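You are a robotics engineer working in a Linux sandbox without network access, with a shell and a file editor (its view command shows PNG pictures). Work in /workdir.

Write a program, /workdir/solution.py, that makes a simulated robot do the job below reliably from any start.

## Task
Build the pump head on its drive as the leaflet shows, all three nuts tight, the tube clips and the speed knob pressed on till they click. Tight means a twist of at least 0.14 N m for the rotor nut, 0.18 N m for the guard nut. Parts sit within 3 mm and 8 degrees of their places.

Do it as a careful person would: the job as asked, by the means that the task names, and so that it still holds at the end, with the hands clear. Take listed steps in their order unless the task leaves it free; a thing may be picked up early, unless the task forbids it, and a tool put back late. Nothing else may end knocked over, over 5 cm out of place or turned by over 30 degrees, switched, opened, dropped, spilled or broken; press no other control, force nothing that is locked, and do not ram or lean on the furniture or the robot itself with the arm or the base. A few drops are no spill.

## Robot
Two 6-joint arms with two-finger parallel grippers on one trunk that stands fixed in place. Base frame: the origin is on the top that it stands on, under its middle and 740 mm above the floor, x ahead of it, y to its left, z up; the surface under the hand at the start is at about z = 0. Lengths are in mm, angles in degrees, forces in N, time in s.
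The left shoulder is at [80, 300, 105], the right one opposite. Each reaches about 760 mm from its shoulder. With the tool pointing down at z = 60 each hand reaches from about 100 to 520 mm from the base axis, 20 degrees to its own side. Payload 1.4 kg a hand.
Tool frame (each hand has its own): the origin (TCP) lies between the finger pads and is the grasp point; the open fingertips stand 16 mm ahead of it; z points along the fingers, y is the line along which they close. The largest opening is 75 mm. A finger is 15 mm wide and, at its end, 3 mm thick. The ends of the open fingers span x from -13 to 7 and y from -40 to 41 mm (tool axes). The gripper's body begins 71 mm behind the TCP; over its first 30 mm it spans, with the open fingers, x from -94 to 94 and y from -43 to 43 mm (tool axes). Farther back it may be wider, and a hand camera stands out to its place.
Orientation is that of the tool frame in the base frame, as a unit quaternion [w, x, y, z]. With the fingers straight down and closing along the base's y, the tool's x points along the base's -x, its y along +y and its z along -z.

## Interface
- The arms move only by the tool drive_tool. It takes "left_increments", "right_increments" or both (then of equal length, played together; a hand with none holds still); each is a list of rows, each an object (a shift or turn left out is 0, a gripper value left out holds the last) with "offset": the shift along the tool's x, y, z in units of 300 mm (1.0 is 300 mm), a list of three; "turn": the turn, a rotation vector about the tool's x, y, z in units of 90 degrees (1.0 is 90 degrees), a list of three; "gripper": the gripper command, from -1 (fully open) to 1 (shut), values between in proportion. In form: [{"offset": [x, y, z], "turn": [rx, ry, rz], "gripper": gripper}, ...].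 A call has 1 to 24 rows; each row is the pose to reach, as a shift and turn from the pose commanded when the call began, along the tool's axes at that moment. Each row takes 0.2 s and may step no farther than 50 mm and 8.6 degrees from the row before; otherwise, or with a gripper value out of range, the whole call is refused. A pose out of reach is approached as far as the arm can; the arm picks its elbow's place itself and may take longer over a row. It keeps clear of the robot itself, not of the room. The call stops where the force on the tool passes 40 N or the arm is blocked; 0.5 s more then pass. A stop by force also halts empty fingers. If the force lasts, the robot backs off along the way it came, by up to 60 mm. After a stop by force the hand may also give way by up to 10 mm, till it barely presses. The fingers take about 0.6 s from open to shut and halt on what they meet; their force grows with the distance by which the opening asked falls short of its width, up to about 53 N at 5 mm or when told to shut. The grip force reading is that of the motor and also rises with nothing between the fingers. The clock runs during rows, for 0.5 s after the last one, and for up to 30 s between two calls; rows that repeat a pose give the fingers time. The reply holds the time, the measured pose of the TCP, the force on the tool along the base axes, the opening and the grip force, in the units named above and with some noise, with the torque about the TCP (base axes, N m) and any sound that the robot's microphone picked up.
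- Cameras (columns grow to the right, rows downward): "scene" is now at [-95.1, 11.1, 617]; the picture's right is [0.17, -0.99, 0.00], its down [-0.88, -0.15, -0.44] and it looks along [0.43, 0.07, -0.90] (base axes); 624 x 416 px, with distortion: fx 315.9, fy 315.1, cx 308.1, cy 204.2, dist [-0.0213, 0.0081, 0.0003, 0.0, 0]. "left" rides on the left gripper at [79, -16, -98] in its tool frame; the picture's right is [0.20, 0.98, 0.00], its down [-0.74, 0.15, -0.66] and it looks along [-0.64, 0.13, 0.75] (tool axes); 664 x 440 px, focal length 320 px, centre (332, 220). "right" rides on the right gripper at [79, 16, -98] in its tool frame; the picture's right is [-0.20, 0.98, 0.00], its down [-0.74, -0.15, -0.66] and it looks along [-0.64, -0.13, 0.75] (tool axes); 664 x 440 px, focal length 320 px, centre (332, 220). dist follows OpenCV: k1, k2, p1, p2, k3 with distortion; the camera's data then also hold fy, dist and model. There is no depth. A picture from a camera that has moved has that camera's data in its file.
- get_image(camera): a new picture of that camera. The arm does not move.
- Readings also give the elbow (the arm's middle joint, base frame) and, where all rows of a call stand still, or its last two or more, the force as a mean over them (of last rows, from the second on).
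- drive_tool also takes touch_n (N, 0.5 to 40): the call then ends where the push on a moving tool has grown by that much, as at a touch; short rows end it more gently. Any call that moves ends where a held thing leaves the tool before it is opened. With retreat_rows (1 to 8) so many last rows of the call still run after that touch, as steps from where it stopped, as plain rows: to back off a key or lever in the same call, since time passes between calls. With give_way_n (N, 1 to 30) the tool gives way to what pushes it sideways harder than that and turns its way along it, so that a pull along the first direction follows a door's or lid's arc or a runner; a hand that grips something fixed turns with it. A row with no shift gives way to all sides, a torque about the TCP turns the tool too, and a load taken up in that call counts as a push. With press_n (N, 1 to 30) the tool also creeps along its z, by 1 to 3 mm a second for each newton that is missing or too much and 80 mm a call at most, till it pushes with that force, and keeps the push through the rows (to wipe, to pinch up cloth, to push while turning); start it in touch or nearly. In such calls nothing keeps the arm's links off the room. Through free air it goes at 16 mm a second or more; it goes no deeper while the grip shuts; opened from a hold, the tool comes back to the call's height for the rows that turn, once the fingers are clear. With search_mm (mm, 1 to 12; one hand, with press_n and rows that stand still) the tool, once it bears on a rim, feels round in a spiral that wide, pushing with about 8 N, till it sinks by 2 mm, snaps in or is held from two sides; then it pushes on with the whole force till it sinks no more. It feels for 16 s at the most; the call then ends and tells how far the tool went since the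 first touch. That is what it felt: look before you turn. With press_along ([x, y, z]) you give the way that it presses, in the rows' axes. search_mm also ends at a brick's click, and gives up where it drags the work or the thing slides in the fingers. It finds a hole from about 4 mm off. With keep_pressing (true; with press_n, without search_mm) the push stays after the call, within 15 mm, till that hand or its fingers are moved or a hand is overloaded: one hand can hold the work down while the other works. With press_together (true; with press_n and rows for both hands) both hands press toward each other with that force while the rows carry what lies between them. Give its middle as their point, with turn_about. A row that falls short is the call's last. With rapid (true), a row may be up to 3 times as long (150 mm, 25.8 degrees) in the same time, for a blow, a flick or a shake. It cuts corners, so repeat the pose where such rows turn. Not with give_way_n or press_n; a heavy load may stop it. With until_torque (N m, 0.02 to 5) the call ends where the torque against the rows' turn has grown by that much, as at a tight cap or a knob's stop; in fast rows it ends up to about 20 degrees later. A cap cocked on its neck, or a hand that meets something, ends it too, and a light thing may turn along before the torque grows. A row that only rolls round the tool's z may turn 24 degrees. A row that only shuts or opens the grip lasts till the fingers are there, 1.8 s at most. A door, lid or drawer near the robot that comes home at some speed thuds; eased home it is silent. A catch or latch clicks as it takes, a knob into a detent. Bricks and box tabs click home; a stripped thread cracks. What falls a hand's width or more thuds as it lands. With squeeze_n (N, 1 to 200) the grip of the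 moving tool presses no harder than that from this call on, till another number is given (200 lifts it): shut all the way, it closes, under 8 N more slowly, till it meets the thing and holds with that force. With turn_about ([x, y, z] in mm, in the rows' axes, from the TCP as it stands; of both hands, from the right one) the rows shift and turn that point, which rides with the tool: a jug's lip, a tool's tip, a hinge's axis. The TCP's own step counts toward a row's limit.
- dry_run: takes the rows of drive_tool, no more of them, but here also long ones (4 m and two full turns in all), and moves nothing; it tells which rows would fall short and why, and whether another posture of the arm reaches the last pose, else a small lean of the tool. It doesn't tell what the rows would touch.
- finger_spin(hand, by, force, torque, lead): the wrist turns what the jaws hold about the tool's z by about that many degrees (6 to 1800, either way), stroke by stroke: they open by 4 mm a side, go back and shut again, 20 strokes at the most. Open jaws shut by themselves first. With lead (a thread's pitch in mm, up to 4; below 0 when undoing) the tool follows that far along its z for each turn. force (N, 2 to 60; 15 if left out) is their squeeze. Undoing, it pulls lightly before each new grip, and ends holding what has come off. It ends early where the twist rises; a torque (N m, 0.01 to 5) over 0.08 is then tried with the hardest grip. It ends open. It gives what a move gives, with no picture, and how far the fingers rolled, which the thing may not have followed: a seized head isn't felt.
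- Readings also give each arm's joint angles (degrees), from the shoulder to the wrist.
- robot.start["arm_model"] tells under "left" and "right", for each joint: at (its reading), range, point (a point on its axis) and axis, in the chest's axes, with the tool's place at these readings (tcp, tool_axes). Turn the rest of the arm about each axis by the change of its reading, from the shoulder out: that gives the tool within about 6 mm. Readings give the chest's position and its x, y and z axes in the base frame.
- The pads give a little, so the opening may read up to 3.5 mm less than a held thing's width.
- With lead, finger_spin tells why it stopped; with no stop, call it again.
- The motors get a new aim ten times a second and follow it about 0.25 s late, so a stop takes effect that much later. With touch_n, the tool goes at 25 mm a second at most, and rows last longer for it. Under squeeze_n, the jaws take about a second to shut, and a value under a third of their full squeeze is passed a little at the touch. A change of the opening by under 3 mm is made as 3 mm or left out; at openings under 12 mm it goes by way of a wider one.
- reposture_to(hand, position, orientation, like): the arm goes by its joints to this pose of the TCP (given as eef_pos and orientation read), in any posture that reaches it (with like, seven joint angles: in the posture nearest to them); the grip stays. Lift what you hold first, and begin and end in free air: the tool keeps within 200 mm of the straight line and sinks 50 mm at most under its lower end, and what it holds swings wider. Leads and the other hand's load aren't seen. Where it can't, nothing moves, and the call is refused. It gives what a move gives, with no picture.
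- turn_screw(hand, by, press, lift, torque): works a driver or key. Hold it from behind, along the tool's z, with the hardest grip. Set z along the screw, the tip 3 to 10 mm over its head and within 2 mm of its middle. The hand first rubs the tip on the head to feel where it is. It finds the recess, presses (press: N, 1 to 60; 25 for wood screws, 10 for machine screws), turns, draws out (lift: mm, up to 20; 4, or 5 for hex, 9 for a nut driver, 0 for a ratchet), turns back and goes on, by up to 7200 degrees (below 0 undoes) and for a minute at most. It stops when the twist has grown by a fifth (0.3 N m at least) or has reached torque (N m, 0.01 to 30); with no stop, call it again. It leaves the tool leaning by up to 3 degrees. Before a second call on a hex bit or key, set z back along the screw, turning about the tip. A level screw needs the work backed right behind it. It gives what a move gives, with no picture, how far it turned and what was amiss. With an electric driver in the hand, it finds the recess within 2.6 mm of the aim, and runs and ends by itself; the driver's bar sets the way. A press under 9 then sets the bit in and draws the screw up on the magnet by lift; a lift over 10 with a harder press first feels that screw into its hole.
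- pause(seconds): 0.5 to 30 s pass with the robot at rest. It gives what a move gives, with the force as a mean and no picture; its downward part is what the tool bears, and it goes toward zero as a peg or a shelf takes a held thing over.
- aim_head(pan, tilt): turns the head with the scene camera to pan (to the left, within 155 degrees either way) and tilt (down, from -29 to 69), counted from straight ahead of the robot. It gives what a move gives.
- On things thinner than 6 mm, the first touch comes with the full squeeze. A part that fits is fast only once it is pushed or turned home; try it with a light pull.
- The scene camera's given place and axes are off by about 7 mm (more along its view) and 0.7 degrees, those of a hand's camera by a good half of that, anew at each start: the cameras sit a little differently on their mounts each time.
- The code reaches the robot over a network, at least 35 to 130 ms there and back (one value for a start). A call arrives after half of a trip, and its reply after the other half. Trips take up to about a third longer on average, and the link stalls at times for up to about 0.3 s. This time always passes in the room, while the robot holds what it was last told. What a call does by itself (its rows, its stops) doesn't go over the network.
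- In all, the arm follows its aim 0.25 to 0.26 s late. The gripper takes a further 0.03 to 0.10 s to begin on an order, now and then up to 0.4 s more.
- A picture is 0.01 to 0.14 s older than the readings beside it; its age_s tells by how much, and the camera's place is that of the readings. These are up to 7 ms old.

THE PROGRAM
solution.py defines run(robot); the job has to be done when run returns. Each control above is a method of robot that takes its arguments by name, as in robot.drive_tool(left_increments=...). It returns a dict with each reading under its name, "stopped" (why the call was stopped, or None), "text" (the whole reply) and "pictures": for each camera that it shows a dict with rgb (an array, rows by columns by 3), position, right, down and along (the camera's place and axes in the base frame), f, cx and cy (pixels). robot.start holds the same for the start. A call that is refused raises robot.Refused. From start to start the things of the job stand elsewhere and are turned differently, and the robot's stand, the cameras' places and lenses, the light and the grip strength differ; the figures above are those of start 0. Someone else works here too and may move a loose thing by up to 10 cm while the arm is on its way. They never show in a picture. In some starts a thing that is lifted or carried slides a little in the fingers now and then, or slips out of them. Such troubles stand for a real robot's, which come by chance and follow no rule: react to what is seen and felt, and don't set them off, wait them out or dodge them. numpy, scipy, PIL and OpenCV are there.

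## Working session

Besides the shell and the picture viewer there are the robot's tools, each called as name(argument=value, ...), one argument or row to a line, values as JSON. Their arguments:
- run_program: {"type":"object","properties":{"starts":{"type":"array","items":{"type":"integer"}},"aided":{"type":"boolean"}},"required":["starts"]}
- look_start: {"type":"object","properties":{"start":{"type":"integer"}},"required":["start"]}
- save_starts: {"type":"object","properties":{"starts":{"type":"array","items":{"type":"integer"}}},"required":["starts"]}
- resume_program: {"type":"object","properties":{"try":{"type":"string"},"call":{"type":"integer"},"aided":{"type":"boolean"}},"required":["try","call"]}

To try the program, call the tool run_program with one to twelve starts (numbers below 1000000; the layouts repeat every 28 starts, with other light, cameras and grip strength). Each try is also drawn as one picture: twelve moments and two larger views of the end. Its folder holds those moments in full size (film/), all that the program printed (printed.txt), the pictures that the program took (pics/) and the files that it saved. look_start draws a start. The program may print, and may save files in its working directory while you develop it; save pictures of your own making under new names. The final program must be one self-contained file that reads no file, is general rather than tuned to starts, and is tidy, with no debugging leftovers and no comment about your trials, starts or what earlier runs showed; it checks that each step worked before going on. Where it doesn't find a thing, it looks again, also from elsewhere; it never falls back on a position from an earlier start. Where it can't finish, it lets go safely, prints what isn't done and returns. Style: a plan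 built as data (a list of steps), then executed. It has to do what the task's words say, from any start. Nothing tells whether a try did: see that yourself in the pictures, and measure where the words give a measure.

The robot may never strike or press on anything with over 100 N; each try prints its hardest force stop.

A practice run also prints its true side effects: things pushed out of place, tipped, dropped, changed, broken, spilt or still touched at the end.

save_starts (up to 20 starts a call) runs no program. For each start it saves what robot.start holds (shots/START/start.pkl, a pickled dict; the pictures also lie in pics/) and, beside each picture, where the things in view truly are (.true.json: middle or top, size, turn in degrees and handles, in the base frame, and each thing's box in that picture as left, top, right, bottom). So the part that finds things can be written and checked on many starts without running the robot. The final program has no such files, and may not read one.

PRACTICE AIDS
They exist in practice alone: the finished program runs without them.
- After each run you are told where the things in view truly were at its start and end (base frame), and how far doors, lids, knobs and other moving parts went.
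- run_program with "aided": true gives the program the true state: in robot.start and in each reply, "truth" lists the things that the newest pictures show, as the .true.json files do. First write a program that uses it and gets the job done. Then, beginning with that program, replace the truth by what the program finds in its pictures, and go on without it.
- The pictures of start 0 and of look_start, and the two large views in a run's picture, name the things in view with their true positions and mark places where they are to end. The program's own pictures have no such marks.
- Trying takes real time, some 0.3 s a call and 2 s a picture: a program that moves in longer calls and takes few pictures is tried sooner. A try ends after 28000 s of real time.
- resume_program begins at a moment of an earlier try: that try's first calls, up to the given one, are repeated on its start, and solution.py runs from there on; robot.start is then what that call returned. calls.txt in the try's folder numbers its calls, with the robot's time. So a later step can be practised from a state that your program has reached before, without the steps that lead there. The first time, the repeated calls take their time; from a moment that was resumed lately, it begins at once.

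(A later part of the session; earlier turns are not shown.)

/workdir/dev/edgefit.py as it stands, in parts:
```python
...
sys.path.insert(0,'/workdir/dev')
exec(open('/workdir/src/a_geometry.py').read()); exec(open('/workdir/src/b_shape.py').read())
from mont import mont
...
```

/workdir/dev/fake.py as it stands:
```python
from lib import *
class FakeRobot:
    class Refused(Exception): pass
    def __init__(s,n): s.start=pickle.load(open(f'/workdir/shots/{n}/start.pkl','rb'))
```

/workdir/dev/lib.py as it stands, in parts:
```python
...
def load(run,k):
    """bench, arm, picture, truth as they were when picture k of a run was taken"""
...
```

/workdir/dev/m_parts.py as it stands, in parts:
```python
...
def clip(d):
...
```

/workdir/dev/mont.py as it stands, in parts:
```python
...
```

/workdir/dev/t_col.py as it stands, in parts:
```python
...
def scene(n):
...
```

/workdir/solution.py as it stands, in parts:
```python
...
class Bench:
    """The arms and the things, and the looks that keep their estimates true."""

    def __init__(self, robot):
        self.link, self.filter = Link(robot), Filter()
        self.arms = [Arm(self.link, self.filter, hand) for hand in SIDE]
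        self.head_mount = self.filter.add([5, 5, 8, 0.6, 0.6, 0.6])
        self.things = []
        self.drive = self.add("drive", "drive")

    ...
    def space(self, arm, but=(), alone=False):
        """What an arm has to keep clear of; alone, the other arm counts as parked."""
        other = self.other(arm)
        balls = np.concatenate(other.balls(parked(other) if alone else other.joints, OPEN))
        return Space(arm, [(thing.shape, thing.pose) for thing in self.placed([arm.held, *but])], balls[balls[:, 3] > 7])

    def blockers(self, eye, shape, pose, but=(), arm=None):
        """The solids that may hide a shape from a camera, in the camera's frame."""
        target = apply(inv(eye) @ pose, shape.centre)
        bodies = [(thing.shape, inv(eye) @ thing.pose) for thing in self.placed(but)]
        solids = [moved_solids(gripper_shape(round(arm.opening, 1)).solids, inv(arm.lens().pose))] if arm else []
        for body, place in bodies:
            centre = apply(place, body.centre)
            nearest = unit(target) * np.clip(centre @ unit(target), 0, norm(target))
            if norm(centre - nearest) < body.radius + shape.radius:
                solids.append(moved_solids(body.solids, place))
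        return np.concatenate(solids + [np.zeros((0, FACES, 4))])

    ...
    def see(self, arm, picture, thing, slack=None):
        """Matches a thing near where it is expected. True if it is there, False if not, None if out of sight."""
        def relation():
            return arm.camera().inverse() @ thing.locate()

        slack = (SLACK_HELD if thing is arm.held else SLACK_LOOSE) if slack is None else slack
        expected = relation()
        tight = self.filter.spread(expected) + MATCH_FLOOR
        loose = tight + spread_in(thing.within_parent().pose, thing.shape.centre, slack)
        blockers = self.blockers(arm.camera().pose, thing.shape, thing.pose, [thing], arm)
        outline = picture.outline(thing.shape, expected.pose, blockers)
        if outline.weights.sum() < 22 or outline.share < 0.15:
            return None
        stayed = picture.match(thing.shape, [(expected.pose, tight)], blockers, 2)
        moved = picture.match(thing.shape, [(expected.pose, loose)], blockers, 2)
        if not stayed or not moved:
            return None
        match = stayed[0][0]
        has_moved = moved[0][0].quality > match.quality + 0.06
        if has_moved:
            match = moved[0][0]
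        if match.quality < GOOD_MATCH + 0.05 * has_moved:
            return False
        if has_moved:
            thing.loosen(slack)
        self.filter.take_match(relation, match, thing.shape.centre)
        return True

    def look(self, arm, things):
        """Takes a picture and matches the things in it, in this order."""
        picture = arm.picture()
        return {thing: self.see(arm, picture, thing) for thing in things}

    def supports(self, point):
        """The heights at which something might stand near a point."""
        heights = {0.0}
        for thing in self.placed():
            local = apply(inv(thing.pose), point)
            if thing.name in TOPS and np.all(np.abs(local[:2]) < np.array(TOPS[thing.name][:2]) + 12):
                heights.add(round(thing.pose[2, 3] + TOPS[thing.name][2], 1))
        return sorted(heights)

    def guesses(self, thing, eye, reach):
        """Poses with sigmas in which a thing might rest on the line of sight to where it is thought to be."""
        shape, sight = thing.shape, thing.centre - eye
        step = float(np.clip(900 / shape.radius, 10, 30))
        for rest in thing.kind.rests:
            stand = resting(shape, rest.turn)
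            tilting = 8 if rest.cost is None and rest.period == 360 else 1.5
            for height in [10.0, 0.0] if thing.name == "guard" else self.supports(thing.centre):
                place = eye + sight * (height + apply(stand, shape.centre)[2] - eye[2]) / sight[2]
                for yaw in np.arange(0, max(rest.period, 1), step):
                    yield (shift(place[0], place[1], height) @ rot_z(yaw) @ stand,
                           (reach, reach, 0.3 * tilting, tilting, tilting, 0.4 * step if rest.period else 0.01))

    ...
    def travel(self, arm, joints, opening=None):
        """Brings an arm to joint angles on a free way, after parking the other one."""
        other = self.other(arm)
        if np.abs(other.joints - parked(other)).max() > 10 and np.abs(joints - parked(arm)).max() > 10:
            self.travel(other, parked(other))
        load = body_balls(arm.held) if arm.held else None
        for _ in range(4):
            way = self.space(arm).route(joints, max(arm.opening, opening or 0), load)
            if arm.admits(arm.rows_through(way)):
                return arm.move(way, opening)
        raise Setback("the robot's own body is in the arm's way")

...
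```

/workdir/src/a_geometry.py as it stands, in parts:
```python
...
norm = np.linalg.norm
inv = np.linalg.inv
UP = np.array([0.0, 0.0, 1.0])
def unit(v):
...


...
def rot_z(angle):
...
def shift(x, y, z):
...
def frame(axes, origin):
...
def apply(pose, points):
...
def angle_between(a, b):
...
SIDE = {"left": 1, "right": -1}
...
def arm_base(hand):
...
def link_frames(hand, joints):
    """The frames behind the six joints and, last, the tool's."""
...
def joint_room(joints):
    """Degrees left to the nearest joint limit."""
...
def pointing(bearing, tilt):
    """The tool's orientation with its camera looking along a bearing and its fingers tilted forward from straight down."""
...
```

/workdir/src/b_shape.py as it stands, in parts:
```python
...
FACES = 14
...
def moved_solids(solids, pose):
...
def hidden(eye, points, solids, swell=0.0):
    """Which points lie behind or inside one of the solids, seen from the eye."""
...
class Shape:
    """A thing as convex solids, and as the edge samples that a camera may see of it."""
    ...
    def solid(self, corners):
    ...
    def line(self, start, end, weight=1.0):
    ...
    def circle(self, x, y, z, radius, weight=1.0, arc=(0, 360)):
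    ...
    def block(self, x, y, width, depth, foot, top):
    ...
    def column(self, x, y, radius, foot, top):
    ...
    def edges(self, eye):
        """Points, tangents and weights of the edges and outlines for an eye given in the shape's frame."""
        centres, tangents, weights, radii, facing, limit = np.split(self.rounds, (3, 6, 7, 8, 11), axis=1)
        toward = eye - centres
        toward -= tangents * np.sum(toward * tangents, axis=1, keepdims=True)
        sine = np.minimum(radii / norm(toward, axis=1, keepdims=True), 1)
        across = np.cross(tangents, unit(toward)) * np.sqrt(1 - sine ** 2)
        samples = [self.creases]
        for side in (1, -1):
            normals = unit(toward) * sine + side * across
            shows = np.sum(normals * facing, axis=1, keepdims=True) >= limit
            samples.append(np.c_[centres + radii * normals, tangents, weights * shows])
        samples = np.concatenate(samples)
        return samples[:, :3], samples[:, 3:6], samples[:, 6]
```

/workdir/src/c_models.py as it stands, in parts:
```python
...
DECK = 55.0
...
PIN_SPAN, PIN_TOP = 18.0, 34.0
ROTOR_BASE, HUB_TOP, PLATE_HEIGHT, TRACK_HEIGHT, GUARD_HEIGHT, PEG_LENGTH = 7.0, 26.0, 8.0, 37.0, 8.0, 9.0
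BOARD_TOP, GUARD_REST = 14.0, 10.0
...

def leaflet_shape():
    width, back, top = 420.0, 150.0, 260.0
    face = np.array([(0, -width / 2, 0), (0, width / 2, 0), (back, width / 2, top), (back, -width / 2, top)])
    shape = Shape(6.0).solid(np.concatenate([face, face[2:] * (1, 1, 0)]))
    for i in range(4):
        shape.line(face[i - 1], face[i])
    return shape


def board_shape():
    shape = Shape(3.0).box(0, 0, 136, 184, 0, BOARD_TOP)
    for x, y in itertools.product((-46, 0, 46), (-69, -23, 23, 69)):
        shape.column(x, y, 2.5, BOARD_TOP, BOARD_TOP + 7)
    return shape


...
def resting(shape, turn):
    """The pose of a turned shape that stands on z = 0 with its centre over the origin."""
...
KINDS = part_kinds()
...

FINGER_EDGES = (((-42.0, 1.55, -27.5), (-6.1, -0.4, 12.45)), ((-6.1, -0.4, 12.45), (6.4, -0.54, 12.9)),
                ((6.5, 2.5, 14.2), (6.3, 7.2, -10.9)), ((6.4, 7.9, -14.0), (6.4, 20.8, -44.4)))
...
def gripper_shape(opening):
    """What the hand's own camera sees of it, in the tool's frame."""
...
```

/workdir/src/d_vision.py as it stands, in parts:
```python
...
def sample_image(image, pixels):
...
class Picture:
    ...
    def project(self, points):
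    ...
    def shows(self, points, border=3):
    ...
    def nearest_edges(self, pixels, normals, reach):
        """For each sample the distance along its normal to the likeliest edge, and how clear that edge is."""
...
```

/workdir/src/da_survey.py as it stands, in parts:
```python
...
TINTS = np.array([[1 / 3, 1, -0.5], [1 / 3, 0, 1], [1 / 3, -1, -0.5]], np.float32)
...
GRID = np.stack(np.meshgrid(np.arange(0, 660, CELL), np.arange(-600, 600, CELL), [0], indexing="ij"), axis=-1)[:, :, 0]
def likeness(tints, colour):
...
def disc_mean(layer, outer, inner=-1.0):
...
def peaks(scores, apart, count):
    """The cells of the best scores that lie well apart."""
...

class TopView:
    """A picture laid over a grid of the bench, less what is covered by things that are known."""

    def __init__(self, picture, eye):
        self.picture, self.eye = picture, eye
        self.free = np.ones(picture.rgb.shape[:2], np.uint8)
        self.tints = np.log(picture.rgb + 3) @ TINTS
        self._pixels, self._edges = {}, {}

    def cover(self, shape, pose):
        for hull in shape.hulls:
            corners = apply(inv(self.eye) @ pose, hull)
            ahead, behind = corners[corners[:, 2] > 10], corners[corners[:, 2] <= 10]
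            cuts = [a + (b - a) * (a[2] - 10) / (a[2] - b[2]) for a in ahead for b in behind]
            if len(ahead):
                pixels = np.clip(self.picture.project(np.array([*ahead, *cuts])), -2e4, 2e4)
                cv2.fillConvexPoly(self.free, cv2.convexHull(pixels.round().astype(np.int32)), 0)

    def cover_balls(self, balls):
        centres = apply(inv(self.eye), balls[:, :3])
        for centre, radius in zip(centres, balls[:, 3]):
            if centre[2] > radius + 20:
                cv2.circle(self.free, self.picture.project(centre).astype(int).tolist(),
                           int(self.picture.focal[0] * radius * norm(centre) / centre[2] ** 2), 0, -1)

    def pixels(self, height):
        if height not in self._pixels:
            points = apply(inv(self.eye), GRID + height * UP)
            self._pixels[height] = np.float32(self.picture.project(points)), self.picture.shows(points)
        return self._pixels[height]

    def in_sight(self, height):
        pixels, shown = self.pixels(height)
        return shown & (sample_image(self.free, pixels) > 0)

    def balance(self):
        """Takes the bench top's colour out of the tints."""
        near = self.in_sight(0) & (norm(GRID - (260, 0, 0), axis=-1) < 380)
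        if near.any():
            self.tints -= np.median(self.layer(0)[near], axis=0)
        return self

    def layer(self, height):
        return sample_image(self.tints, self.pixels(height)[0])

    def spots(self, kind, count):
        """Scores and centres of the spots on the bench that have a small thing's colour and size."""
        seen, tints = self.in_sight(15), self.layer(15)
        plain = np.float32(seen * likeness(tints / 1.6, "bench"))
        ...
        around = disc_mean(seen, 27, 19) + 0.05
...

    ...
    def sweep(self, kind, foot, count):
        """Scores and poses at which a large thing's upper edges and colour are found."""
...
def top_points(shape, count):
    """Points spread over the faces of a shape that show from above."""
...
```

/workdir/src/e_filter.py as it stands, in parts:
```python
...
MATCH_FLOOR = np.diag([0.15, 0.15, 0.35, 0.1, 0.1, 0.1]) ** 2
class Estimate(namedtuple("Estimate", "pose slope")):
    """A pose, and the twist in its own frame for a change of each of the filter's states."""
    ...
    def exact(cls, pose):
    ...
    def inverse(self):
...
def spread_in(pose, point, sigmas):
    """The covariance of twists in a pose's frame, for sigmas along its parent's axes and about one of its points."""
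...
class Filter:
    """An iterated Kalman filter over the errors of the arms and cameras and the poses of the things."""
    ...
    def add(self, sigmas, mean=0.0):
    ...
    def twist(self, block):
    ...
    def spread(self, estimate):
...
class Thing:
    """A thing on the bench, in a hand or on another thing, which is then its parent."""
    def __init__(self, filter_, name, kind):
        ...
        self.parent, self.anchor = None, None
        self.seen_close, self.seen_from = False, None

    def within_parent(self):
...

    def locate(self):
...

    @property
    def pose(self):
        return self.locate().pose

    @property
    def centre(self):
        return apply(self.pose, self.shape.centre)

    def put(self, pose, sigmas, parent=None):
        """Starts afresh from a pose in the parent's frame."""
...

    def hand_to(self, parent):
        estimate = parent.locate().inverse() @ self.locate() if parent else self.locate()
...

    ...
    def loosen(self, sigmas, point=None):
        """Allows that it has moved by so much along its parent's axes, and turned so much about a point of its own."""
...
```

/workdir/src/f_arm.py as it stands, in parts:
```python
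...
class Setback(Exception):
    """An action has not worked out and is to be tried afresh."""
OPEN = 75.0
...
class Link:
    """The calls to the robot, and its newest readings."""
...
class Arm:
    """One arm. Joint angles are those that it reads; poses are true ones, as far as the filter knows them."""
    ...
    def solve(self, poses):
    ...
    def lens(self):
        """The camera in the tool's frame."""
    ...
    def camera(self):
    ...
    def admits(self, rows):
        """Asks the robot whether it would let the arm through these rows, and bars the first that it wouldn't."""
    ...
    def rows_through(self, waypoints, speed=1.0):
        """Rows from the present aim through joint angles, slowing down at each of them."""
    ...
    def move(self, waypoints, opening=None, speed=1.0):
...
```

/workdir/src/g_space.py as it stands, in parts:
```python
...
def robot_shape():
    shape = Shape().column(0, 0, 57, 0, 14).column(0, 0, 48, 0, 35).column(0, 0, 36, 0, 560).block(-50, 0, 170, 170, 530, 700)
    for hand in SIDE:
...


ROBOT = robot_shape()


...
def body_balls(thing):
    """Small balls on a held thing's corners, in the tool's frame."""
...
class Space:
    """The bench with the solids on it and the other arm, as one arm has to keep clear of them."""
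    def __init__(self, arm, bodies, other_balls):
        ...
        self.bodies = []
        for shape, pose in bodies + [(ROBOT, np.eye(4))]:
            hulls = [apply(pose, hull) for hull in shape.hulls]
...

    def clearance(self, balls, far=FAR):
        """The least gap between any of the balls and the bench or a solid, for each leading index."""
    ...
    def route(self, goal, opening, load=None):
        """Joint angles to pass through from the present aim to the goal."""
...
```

View /workdir/dev/v.png

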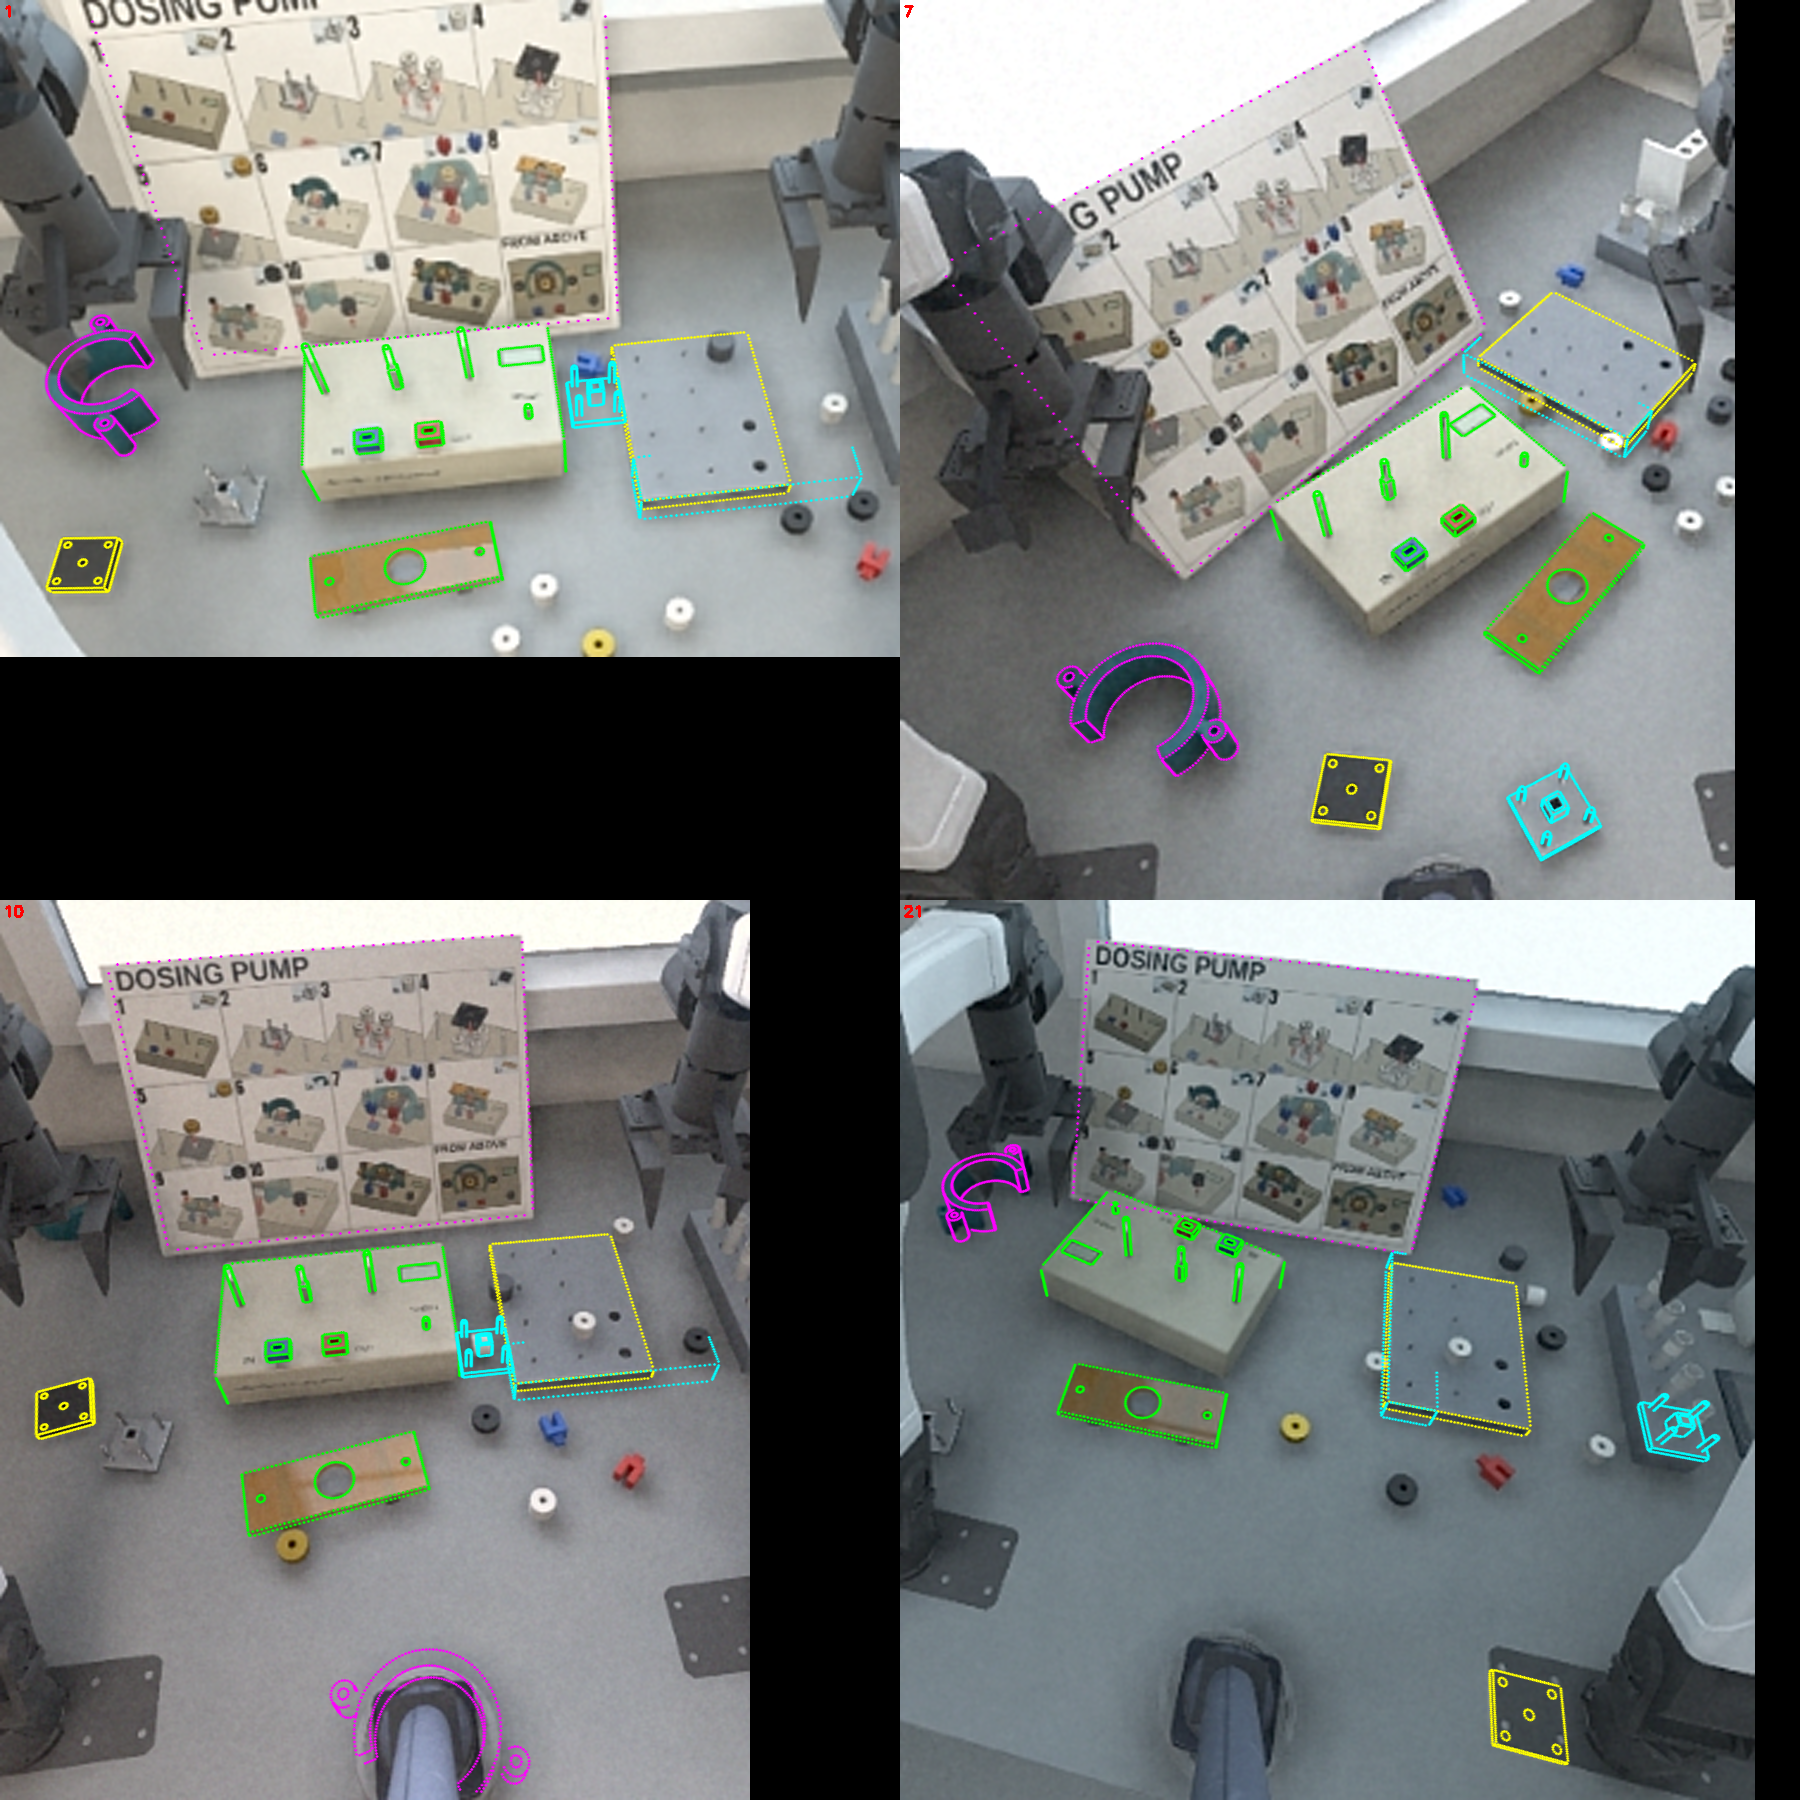

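```bash
cd /workdir/dev; cat > t_leaf.py <<'E'
from fake import *
from t_col import scene
from scipy.optimize import least_squares
KINDS['leaflet']=KINDS['leaflet']
V=[scene(n)[:2] for n in (1,3,9,10,21,24,27,19)]
for run in ('011_start57','011_start4','011_start1'):
    for k in range(3,13):
        b,a,p,_=load(run,k+1)
        b0,a0,p0,_=load(run,k); a=[x for x in b.arms if x.hand==a0.hand][0]; a.joints=a0.joints; V.append((p0,a.camera().pose,moved_solids(gripper_shape(75.).solids,inv(a.lens().pose)),b.drive))
def pts(w):
    x,y,z,W,B,H=w; f=np.array([(0,-W/2,0),(0,W/2,0),(B,W/2,H),(B,-W/2,H)])+(x,y,z); t=np.linspace(.03,.97,25)[:,None]
    return np.concatenate([f[i-1]+(f[i]-f[i-1])*t for i in range(4)]),np.concatenate([np.tile(unit(f[i]-f[i-1]),(25,1)) for i in range(4)])
w=np.array([497,75,0,432,150,262.])
for reach in (10,8,6,4,3,2):
    obs=[]; X,Tn=pts(w)
    for p,E,*r in V:
        q=apply(inv(E),X); ok=p.shows(q)
        if r: ok&=~hidden(np.zeros(3),q,np.concatenate([r[0],moved_solids(r[1].shape.solids,inv(E)@r[1].pose)]),2)
        if ok.sum()<3: continue
        u=p.project(q[ok]); nn=unit(p.project(apply(inv(E),X[ok]+Tn[ok]))-u)[:,::-1]*(1,-1); o,c=p.nearest_edges(u,nn,reach); obs.append((p,E,ok,u+nn*o[:,None],nn,c))
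    f=lambda w: np.concatenate([((p.project(apply(inv(E),pts(w)[0][ok]))-u)*nn).sum(1)*c for p,E,ok,u,nn,c in obs])
    r=least_squares(f,w,loss='cauchy',f_scale=.7); w=r.x; print(w,np.median(np.abs(r.fun)).round(2),len(r.fun))
E
python t_leaf.py
```

```text
[499.77  76.61   4.13 430.18 140.36 266.7 ] 1.82 1209
[500.13  78.61   6.17 425.54 138.11 266.14] 1.47 1197
[499.7   80.03   8.78 421.33 137.3  264.23] 0.98 1198
[499.14  80.35  10.34 419.63 137.27 262.78] 0.68 1197
[498.61  80.46  11.68 418.69 137.34 261.28] 0.46 1198
[498.27  80.52  12.1  418.21 137.46 260.43] 0.29 1199
```

```bash
cd /workdir; python - <<'E'
s=open('src/c_models.py').read()
a=s.index("def leaflet_shape"); b=s.index("def board_shape")
s=s[:a]+'''def leaflet_shape():
    face = np.array([(0, -210, 12), (0, 210, 12), (138, 210, 273), (138, -210, 273)], float)
    shape = Shape(6.0).solid(np.concatenate([face, face * (1, 1, 0)]))
    for i in range(4):
        shape.line(face[i - 1], face[i])
    return shape


'''+s[b:]
s=s.replace("ROTOR_BASE, HUB_TOP, PLATE_HEIGHT","ROLLER_SEAT = 8.0\nROTOR_BASE, HUB_TOP, PLATE_HEIGHT")
open('src/c_models.py','w').write(s)
s=open('src/b_shape.py').read()
s=s.replace("sine = np.minimum(radii / norm(toward, axis=1, keepdims=True), 1)","sine = radii / np.maximum(norm(toward, axis=1, keepdims=True), radii)")
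open('src/b_shape.py','w').write(s)

s=open('src/da_survey.py').read()
a=s.index("class TopView"); b=s.index("    def pixels(self")
s=s[:a]+'''class TopView:
    """A picture laid over a grid of the bench, less what is covered by things that are known."""

    def __init__(self, picture, eye, bodies, balls):
        self.picture, self.eye = picture, eye
        self.free = np.ones(picture.rgb.shape[:2], np.uint8)
        self._pixels, self._edges = {}, {}
        for centre, radius in zip(apply(inv(eye), balls[:, :3]), balls[:, 3]):
            if centre[2] > radius + 20:
                cv2.circle(self.free, picture.project(centre).astype(int).tolist(),
                           int(picture.focal[0] * radius * norm(centre) / centre[2] ** 2), 0, -1)
        self.uncovered = self.free
        self.cover(bodies)
        self.uncovered = self.free
        self.tints = np.log(picture.rgb + 3) @ TINTS
        near = self.in_sight(0) & (norm(GRID - (260, 0, 0), axis=-1) < 380)
        self.tints -= np.median(self.layer(0)[near], axis=0) if near.any() else 0

    def cover(self, bodies):
        """Leaves out what these shapes hide, in place of the ones given before."""
        self.free = self.uncovered.copy()
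        for corners in (apply(inv(self.eye) @ pose, hull) for shape, pose in bodies for hull in shape.hulls):
            ahead, behind = corners[corners[:, 2] > 10], corners[corners[:, 2] <= 10]
            cuts = [a + (b - a) * (a[2] - 10) / (a[2] - b[2]) for a in ahead for b in behind]
            if len(ahead):
                pixels = np.clip(self.picture.project(np.array([*ahead, *cuts])), -2e4, 2e4)
                outline = cv2.convexHull(pixels.round().astype(np.int32))
                cv2.polylines(cv2.fillConvexPoly(self.free, outline, 0), [outline], True, 0, 4)

'''+s[b:]
a=s.index("    def balance"); b=s.index("    def layer")
s=s[:a]+s[b:]
s=s.replace('''    def spots(self''','''    def colour_share(self, kind, pose):
        """How much of a thing's upper faces has its colour."""
        points = apply(inv(self.eye) @ pose, top_points(kind.shape, 30))
        return likeness(sample_image(self.tints, self.picture.project(points)[None]), kind.colour).mean()

    def spots(self''')
open('src/da_survey.py','w').write(s)

s=open('src/g_space.py').read()
s=s.replace('''.column(0, 0, 36, 0, 560).block(-50, 0, 170, 170, 530, 700)''','''.column(0, 0, 36, 0, 560)''')
s=s.replace("ROBOT = robot_shape()","ROBOT = robot_shape()\nHEAD = Shape().block(-50, 0, 170, 170, 530, 700)")
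s=s.replace("bodies + [(ROBOT, np.eye(4))]","bodies + [(ROBOT, np.eye(4)), (HEAD, np.eye(4))]")
open('src/g_space.py','w').write(s)

s=open('src/e_filter.py').read()
s=s.replace("self.seen_close, self.seen_from = False, None","self.seen_close, self.seen_from, self.shunned = False, None, []")
open('src/e_filter.py','w').write(s)
E
cat > src/h_bench.py <<'E'


# ---------------------------------------------------------------- the bench as the program knows it

Shot = namedtuple("Shot", "picture camera arm")
GOOD_MATCH = 0.42
SLACK_LOOSE, SLACK_HELD = (3, 3, 0.5, 1, 1, 5), (3, 0.3, 3, 1, 8, 1)
SLACK_FIXTURE = (2, 2, 0.1, 0.05, 0.05, 0.8)
VIEW_RAY = unit(np.array([0.0, -0.2, 1.0]))
FIXTURES = ("drive", "leaflet", "board", "rack")
TOPS = {"drive": (112, 70, DECK), "board": (68, 92, BOARD_TOP), "guard": (78, 28, GUARD_HEIGHT)}
BEHIND_LEAFLET = Shape().block(290, 0, 200, 2400, 0, 900).block(0, 780, 1400, 400, 0, 90)
BEYOND_RACK = Shape().block(270, 0, 420, 400, 0, 100).block(280, -260, 420, 200, 0, 30)


def parked(arm):
    return np.array([50.0 * SIDE[arm.hand], -45, 32, -27, 0, 0])


class Bench:
    """The arms and the things, and the looks that keep their estimates true."""

    def __init__(self, robot, parts):
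        self.link, self.filter = Link(robot), Filter()
        self.arms = [Arm(self.link, self.filter, hand) for hand in SIDE]
        self.head_mount = self.filter.add([6, 6, 10, 0.6, 0.6, 0.6])
        self.things = [Thing(self.filter, name, KINDS[kind]) for name, kind in [*zip(FIXTURES, FIXTURES), *parts]]
        self.drive, self.leaflet, self.board, self.rack = self.things[:4]
        self.refuted, self.unseen = [], None

    def named(self, name):
        return next(thing for thing in self.things if thing.name == name)

    def placed(self, but=()):
        return [thing for thing in self.things if thing.known and thing not in but]

    def other(self, arm):
        return self.arms[1 - self.arms.index(arm)]

    def bodies(self, but=()):
        """Shapes and poses of all that stands on the bench, with the wall and the neighbours' apparatus."""
        bodies = [(thing.shape, thing.pose) for thing in self.placed(but)]
        if self.leaflet.known:
            bodies.append((BEHIND_LEAFLET, self.leaflet.pose))
            if self.rack.known:
                bodies.append((BEYOND_RACK, frame(self.leaflet.pose[:3, :3], self.rack.pose[:3, 3]) @ rot_z(-90)))
        if self.named("guard").known and not self.named("guard").parent and self.named("guard") not in but:
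            bodies.append((GUARD_STAND, self.named("guard").pose))
        return bodies

    def space(self, arm, but=(), alone=False):
        """What an arm has to keep clear of; alone, the other arm counts as parked."""
        other = self.other(arm)
        balls = np.concatenate(other.balls(parked(other) if alone else other.joints, OPEN))
        return Space(arm, self.bodies([arm.held, *but]), balls[balls[:, 3] > 7])

    # ---- pictures

    def shoot(self, arm=None):
        """A picture of an arm's camera or of the head's."""
        if arm:
            return Shot(arm.picture(), arm.camera, arm)
        picture = self.link.picture("scene")
        return Shot(picture, lambda: Estimate.exact(picture.given_pose) @ self.filter.twist(self.head_mount), None)

    def blockers(self, shot, shape, pose, but=()):
        """The solids that may hide a shape from a camera, in the camera's frame."""
        eye, solids = shot.camera().pose, [np.zeros((0, FACES, 4))]
        target = apply(inv(eye) @ pose, shape.centre)
        if shot.arm:
            solids.append(moved_solids(gripper_shape(round(shot.arm.opening, 1)).solids, inv(shot.arm.lens().pose)))
        for thing in self.placed(but):
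            place = inv(eye) @ thing.pose
            centre = apply(place, thing.shape.centre)
            nearest = unit(target) * np.clip(centre @ unit(target), 0, norm(target))
            if norm(centre - nearest) < thing.shape.radius + shape.radius:
                solids.append(moved_solids(thing.shape.solids, place))
        return np.concatenate(solids)

    def top_view(self, shot):
        bodies = [(ROBOT, np.eye(4))] + ([(gripper_shape(round(shot.arm.opening, 1)), shot.arm.pose)] if shot.arm else [])
        balls = [group for arm in self.arms for group in arm.balls(arm.joints, arm.opening)[arm is shot.arm:]]
        return TopView(shot.picture, shot.camera().pose, bodies, np.concatenate(balls))

    def see_fingers(self, shot):
        arm = shot.arm
        shape, expected = gripper_shape(round(arm.opening, 1)), arm.lens().inverse()
        found = shot.picture.match(shape, [(expected.pose, self.filter.spread(expected) + MATCH_FLOOR)], [])
        if found and found[0][0].quality > 0.6:
            self.filter.take_match(lambda: arm.lens().inverse(), found[0][0], (0, 0, 0), 2.5)

    def take_match(self, shot, thing, match):
        doubt = 1.0 if shot.arm and thing not in self.things[1:4] else 4.0
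        self.filter.take_match(lambda: shot.camera().inverse() @ thing.locate(), match, thing.shape.centre, doubt)

    def see(self, shot, thing, slack=None):
        """Matches a thing near where it is expected. True if it is there, False if not, None if out of sight."""
        if slack is None:
            slack = SLACK_HELD if thing.parent in self.arms else SLACK_FIXTURE if thing.name in FIXTURES else SLACK_LOOSE
        expected = shot.camera().inverse() @ thing.locate()
        tight = self.filter.spread(expected) + MATCH_FLOOR
        loose = tight + spread_in(thing.within_parent().pose, thing.shape.centre, slack)
        blockers = self.blockers(shot, thing.shape, thing.pose, [thing])
        outline = shot.picture.outline(thing.shape, expected.pose, blockers)
        if outline.weights.sum() < 22 or outline.share < 0.15:
            return None
        stayed, moved = (shot.picture.match(thing.shape, [(expected.pose, cov)], blockers, 2) for cov in (tight, loose))
        if not stayed or not moved:
            return None
        has_moved = moved[0][0].quality > stayed[0][0].quality + 0.06
        match = (moved if has_moved else stayed)[0][0]
        if match.quality < GOOD_MATCH + 0.05 * has_moved:
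            return False
        if has_moved:
            thing.loosen(slack)
        self.take_match(shot, thing, match)
        return True

    def look(self, arm, things):
        """Takes a picture and matches the things in it, in this order."""
        shot = self.shoot(arm)
        return {thing: self.see(shot, thing) for thing in things if thing.known}

    def best_guess(self, shot, thing, guesses, keep):
        """The best match out of guessed poses with their sigmas, and the guess that led to it."""
        camera, leads = shot.camera(), {}
        for pose, sigmas in guesses:
            expected = camera.inverse() @ Estimate.exact(pose)
            leads[id(expected.pose)] = (expected.pose, self.filter.spread(expected) + spread_in(pose, thing.shape.centre, sigmas),
                                        pose, sigmas)
        blockers = self.blockers(shot, thing.shape, guesses[0][0], [thing, *self.riders(thing)])
        found = shot.picture.match(thing.shape, [lead[:2] for lead in leads.values()], blockers, keep)
        return (found[0][0], leads[id(found[0][1])][2:]) if found else (None, None)

    def adopt(self, shot, thing, match, guess):
        thing.put(*guess)
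        self.take_match(shot, thing, match)
        thing.hand_to(None)

    def riders(self, thing):
        return [other for other in self.things if thing in (other.parent, getattr(other.parent, "parent", None))]

    def supports(self, point):
        """The heights at which something might stand near a point."""
        heights = {0.0}
        for thing in self.placed():
            local = apply(inv(thing.pose), point)
            if thing.name in TOPS and np.all(np.abs(local[:2]) < np.array(TOPS[thing.name][:2]) + 12):
                heights.add(round(thing.pose[2, 3] + TOPS[thing.name][2], 1))
        return sorted(heights)

    def guesses(self, thing, reach):
        """Poses with sigmas in which a thing might rest on the line of sight to where it is thought to be."""
        shape, eye, sight = thing.shape, thing.seen_from, thing.centre - thing.seen_from
        step = float(np.clip(900 / shape.radius, 10, 30))
        for rest in thing.kind.rests:
            stand = resting(shape, rest.turn)
            tilting = 8 if rest.cost is None and rest.period == 360 else 1.5
            for height in [GUARD_REST, 0.0] if thing.name == "guard" else self.supports(thing.centre):
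                place = eye + sight * (height + apply(stand, shape.centre)[2] - eye[2]) / sight[2]
                for yaw in np.arange(0, max(rest.period, 1), step):
                    yield (shift(place[0], place[1], height) @ rot_z(yaw) @ stand,
                           (reach, reach, 0.3 * tilting, tilting, tilting, 0.4 * step if rest.period else 0.01))

    def identify(self, shot, thing, reach):
        """Finds from close by how a thing rests, within a reach of where it is thought to be."""
        match, guess = self.best_guess(shot, thing, list(self.guesses(thing, reach)), 8)
        if match is None or match.quality < GOOD_MATCH + 0.05 or match.share < 0.5:
            return False
        self.adopt(shot, thing, match, guess)
        thing.seen_close, thing.seen_from = True, shot.camera().pose[:3, 3]
        return True

    # ---- searching

    def is_refuted(self, kind, point):
        return any(kind is other and norm((point - spot)[:2]) < 25 for other, spot in self.refuted)

    def find_large(self, shot, view, thing):
        kind, options = thing.kind, []
        for foot in (GUARD_REST,) if thing.name == "guard" else (0,):
            for _, pose in view.sweep(kind, foot, 5):
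                flat = (0.02, 0.02, 0.02) if thing.name in FIXTURES else (0.5, 1, 1)
                guesses = [(pose @ turn, (5, 5, *flat, 250 / kind.shape.radius))
                           for turn in rot_z([0, 180] if thing is self.drive else [0])]
                match, guess = self.best_guess(shot, thing, guesses, 3)
                if match and match.share > 0.4 and not self.is_refuted(kind, apply(pose, kind.shape.centre)):
                    colour = view.colour_share(kind, view.eye @ match.pose)
                    options.append((match.quality * min(0.4 + 1.5 * colour, 1), match, guess))
        if options and max(option[0] for option in options) > 0.36:
            self.adopt(shot, thing, *max(options, key=lambda option: option[0])[1:])
            thing.seen_from = view.eye[:3, 3]

    def find_small(self, view, things):
        kinds = {id(thing.kind): thing.kind for thing in things}.values()
        leads = sorted(((score, kind, point) for kind in kinds for score, point in view.spots(kind, 8)), key=lambda lead: -lead[0])
        for score, kind, point in leads:
            thing = next((thing for thing in things if thing.kind is kind and not thing.known), None)
            taken = any(norm((other.centre - point)[:2]) < 18 for other in self.placed() if other.shape.radius < 25)
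            if thing and score > 0.16 and not taken and not self.is_refuted(kind, point):
                stand, eye = resting(kind.shape, kind.rests[0].turn), view.eye[:3, 3]
                height = self.supports(point)[-1]
                point = eye + (point - eye) * (height + 12 - eye[2]) / (point - eye)[2]
                thing.put(shift(point[0], point[1], height) @ stand, (6, 6, 5, 1, 1, 1))
                thing.seen_from = eye

    def search(self, shot):
        """Places the things whose places aren't known, as far as a picture shows them."""
        view = self.top_view(shot)
        missing = [thing for thing in self.things if thing.anchor is None]
        for thing in sorted(missing, key=lambda thing: (thing.name not in FIXTURES, thing.name not in FIXTURES and -thing.shape.radius)):
            if thing.shape.radius > 25:
                view.cover(self.bodies())
                self.find_large(shot, view, thing)
        view.cover(self.bodies([self.board, self.named("guard")]))
        self.find_small(view, [thing for thing in missing if thing.shape.radius <= 25])
        self.unseen &= ~cv2.erode(np.uint8(view.in_sight(12)), np.ones((5, 5))).astype(bool)

    def survey(self):
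        """Searches the bench with the head's camera, afresh for all that no hand's camera has seen."""
        for arm in self.arms:
            self.travel(arm, parked(arm))
        shot = self.shoot()
        for thing in [self.drive] + self.things[4:]:
            if thing.known and not thing.parent and not (thing.seen_close and self.still_there(shot, thing)):
                thing.forget()
        self.unseen = np.ones(GRID.shape[:2], bool)
        self.search(shot)

    def still_there(self, shot, thing):
        return thing is not self.drive or self.see(shot, thing) is not False

    def hunt(self, thing):
        """Finds a thing, if need be by looking with the hands' cameras at what the head's doesn't see."""
        self.survey()
        for _ in range(7):
            if thing.known:
                return
            cells = GRID[::3, ::3] + 12 * UP
            room = self.space(self.arms[0], [self.board]).clearance(np.concatenate([cells, 0 * cells[..., :1]], axis=-1)[:, :, None])
            reach = np.min([norm(cells - arm_base(hand), axis=-1) for hand in SIDE], axis=0)
            wanted = self.unseen & ((room > 8) & (reach < 520) & (cells[..., 0] > 80)).repeat(3, 0).repeat(3, 1)[:len(GRID), :GRID.shape[1]]
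            if wanted.sum() < 10:
                self.unseen[:] = True
                continue
            from_drive = norm(GRID - self.drive.centre, axis=-1) if self.drive.known else norm(GRID - (300, 0, 0), axis=-1)
            target = GRID[peaks(disc_mean(wanted, 45) * wanted * np.exp(-from_drive / 120), 0, 1)[0]]
            near = norm(GRID - target, axis=-1)
            points = GRID[wanted & (near < 90)]
            self.unseen &= near > 25
            try:
                self.search(self.shoot(self.go_to_view(points[::len(points) // 30 + 1] + 12 * UP, 240, [])))
            except Setback:
                self.unseen &= near > 70
        if not thing.known:
            self.refuted.clear()
            raise Setback(f"the {thing.name} is nowhere to be seen")

    # ---- going places

    def travel(self, arm, joints, opening=None):
        """Brings an arm to joint angles on a free way, after parking the other one."""
        other = self.other(arm)
        if np.abs(other.joints - parked(other)).max() > 10 and np.abs(joints - parked(arm)).max() > 10:
            self.travel(other, parked(other))
        if np.abs(joints - arm.aim).max() < 0.5 and opening is None:
            return
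        load = body_balls(arm.held) if arm.held else None
        for _ in range(4):
            way = self.space(arm).route(joints, max(arm.opening, opening or 0), load)
            if arm.admits(arm.rows_through(way)):
                return arm.move(way, opening)
        raise Setback("the robot's own body is in the arm's way")

    def viewpoints(self, arm, points, distance, earlier, but):
        """Joint angles from which an arm's camera sees points well and not as before, with their costs."""
        middle = points.mean(axis=0)
        bearings, tilts = np.meshgrid(np.arange(0, 360, 15), (-15, 0, 15, 30, 45, 60))
        poses, lens = pointing(bearings.ravel(), tilts.ravel()), arm.lens().pose
        sights = (poses @ lens)[:, :3, :3] @ VIEW_RAY
        poses[:, :3, 3] = middle - sights * distance - (poses @ lens)[:, :3, 3]
        joints = arm.solve(poses)
        room = self.space(arm, alone=True).room(joints, OPEN, body_balls(arm.held) if arm.held else None)
        costs = (np.abs(angle_between(sights, -UP) - 35) / 12 + np.abs(joints - arm.joints).max(axis=1) / 60
                 + np.maximum(20 - joint_room(joints), 0) / 8 + np.maximum(25 - room, 0) / 6)
        for sight in earlier:
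            costs += 8 * np.exp(-angle_between(sights, sight) / 20)
        solids = np.concatenate([moved_solids(other.shape.solids, other.pose) for other in self.placed(but)] + [ROBOT.solids])
        return [(costs[i] + 12 * hidden(middle - sights[i] * distance, points, solids).mean(), arm, joints[i], sights[i])
                for i in np.flatnonzero((room > 10) & (joint_room(joints) > 4))]

    def go_to_view(self, points, distance, earlier, arms=None, but=()):
        """Brings a camera to a new view of points, and notes its line of sight among the earlier ones."""
        for farther in (1, 1.4, 1.9):
            views = [view for arm in arms or self.arms for view in self.viewpoints(arm, points, distance * farther, earlier, but)]
            for _, arm, joints, sight in sorted(views, key=lambda view: view[0])[:3]:
                try:
                    self.travel(arm, joints, None if arm.held else OPEN)
                except Setback:
                    continue
                earlier.append(sight)
                return arm
        raise Setback("no good view is in reach")

    def view(self, thing, distance, earlier, arms=None):
        """A picture of a thing from a new side."""
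        corners = thing.shape.corners
        points = apply(thing.pose, corners[np.linspace(0, len(corners) - 1, min(len(corners), 32)).astype(int)]) + UP
        return self.shoot(self.go_to_view(points, distance, earlier, arms, [thing]))
E
python - <<'E'
s=open('src/e_filter.py').read()
s=s.replace('''    @property
    def pose(self):''','''    @property
    def known(self):
        return self.anchor is not None and getattr(self.parent, "known", True)

    @property
    def pose(self):''')
s=s.replace('''    def hand_to(self''','''    def forget(self):
        self.parent, self.anchor, self.seen_close, self.shunned = None, None, False, []

    def hand_to(self''')
open('src/e_filter.py','w').write(s)
s=open('src/c_models.py').read()
s=s.replace("FINGER_EDGES = (","GUARD_STAND = Shape().block(0, 0, 100, 70, -GUARD_REST, 0)\nFINGER_EDGES = (")
open('src/c_models.py','w').write(s)
E
python dev/mont.py 2 .45 0 runs/011_start32/o020.jpg runs/011_start32/o022.jpg runs/011_start32/o028.jpg runs/011_start32/o046.jpg
```

```text
(no output)
```

View /workdir/dev/v.png

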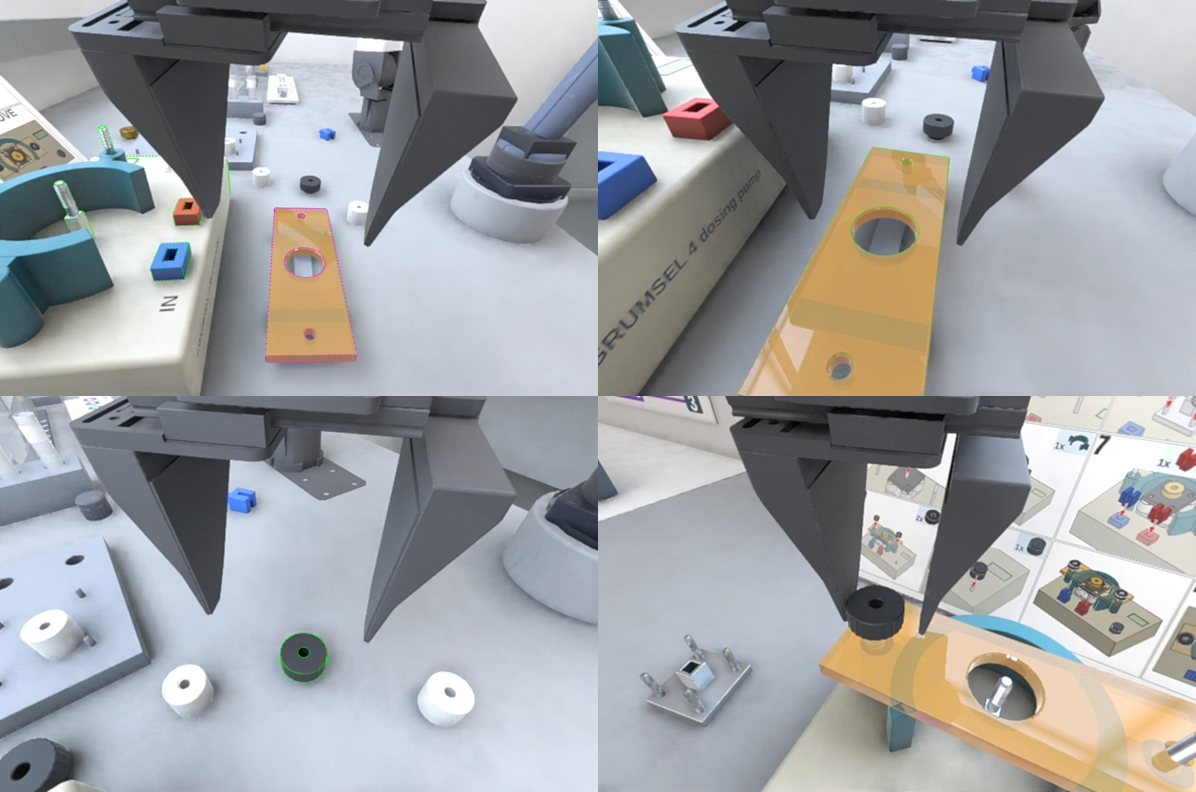

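```bash
cd /workdir; python - <<'E'
import pickle
L=pickle.load(open('runs/011_start60/log.pkl','rb'))
for l in L[-4:]: print(len(l[1]['right_increments']),l[2]['text'][:500])
import sys; sys.path.insert(0,'dev')
from lib import *
s=pickle.load(open('runs/011_start60/cp_end.pkl','rb'))[2]
for q in s['arms'][1]['barred']:
    F=link_frames('right',q); print(q,F[6][:3,3],F[6][:3,2],'cam',apply(F[6],(87,18,-108)),'base',apply(F[6],(-94,0,-60)),'wrist',F[4][:3,3])
E
```

```text
24 right hand would fall short: row 24 (row 24: the arm would meet the robot's body; short by 8.0 mm and 3.0 degrees; no clear posture reaches the last pose from here; it does with the tool turned by [-7.0, 11.0, -7.0] degrees about the base axes)
19 right hand would fall short: row 7, 8, 9, 10, 11, 12, 13, 14, 15, 16, 17, 18, 19 (row 7: the arm would meet the robot's body; short by 1.0 mm and 3.0 degrees; no clear posture reaches the last pose from here; it does with the tool turned by [-7.0, 11.0, -7.0] degrees about the base axes)
22 right hand would fall short: row 9, 10, 11, 12, 13, 14, 15, 16, 17, 18, 19, 20, 21, 22 (row 9: the arm would meet the robot's body; short by 5.0 mm and 6.0 degrees; no clear posture reaches the last pose from here; it does with the tool turned by [-7.0, 11.0, -7.0] degrees about the base axes)
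24 right hand would fall short: row 23, 24 (row 23: the arm would meet the robot's body; short by 2.0 mm and 4.0 degrees; no clear posture reaches the last pose from here; it does with the tool turned by [-7.0, 11.0, -7.0] degrees about the base axes)
[ 82.44 -10.65  49.11 -18.58 -19.6   36.96] [ 152.1  -219.52   62.44] [ 0.29 -0.36 -0.89] cam [ 146.78 -255.77  197.4 ] base [  90.35 -127.18   72.23] wrist [  83.06 -126.31  189.47]
[ 41.33 -23.3   44.38 -17.98  -6.18  -7.03] [ 150.3  -237.29   78.15] [ 0.03 -0.12 -0.99] cam [  65.03 -259.05  186.83] base [ 226.01 -177.35  133.92] wrist [ 181.47 -193.17  241.46]
[ 40.88 -31.79  49.08 -30.32  -6.    -7.7 ] [ 176.67 -214.27   70.22] [ 0.24  0.07 -0.97] cam [  70.56 -252.37  152.97] base [ 238.98 -168.6   150.64] wrist [ 172.94 -202.24  241.79]
[ 81.24 -11.53  48.8  -18.92 -19.21  35.67] [ 152.43 -218.57   63.04] [ 0.28 -0.34 -0.9 ] cam [ 144.73 -259.1   196.66] base [  94.66 -124.02   75.68] wrist [  86.7  -126.8   192.85]
```

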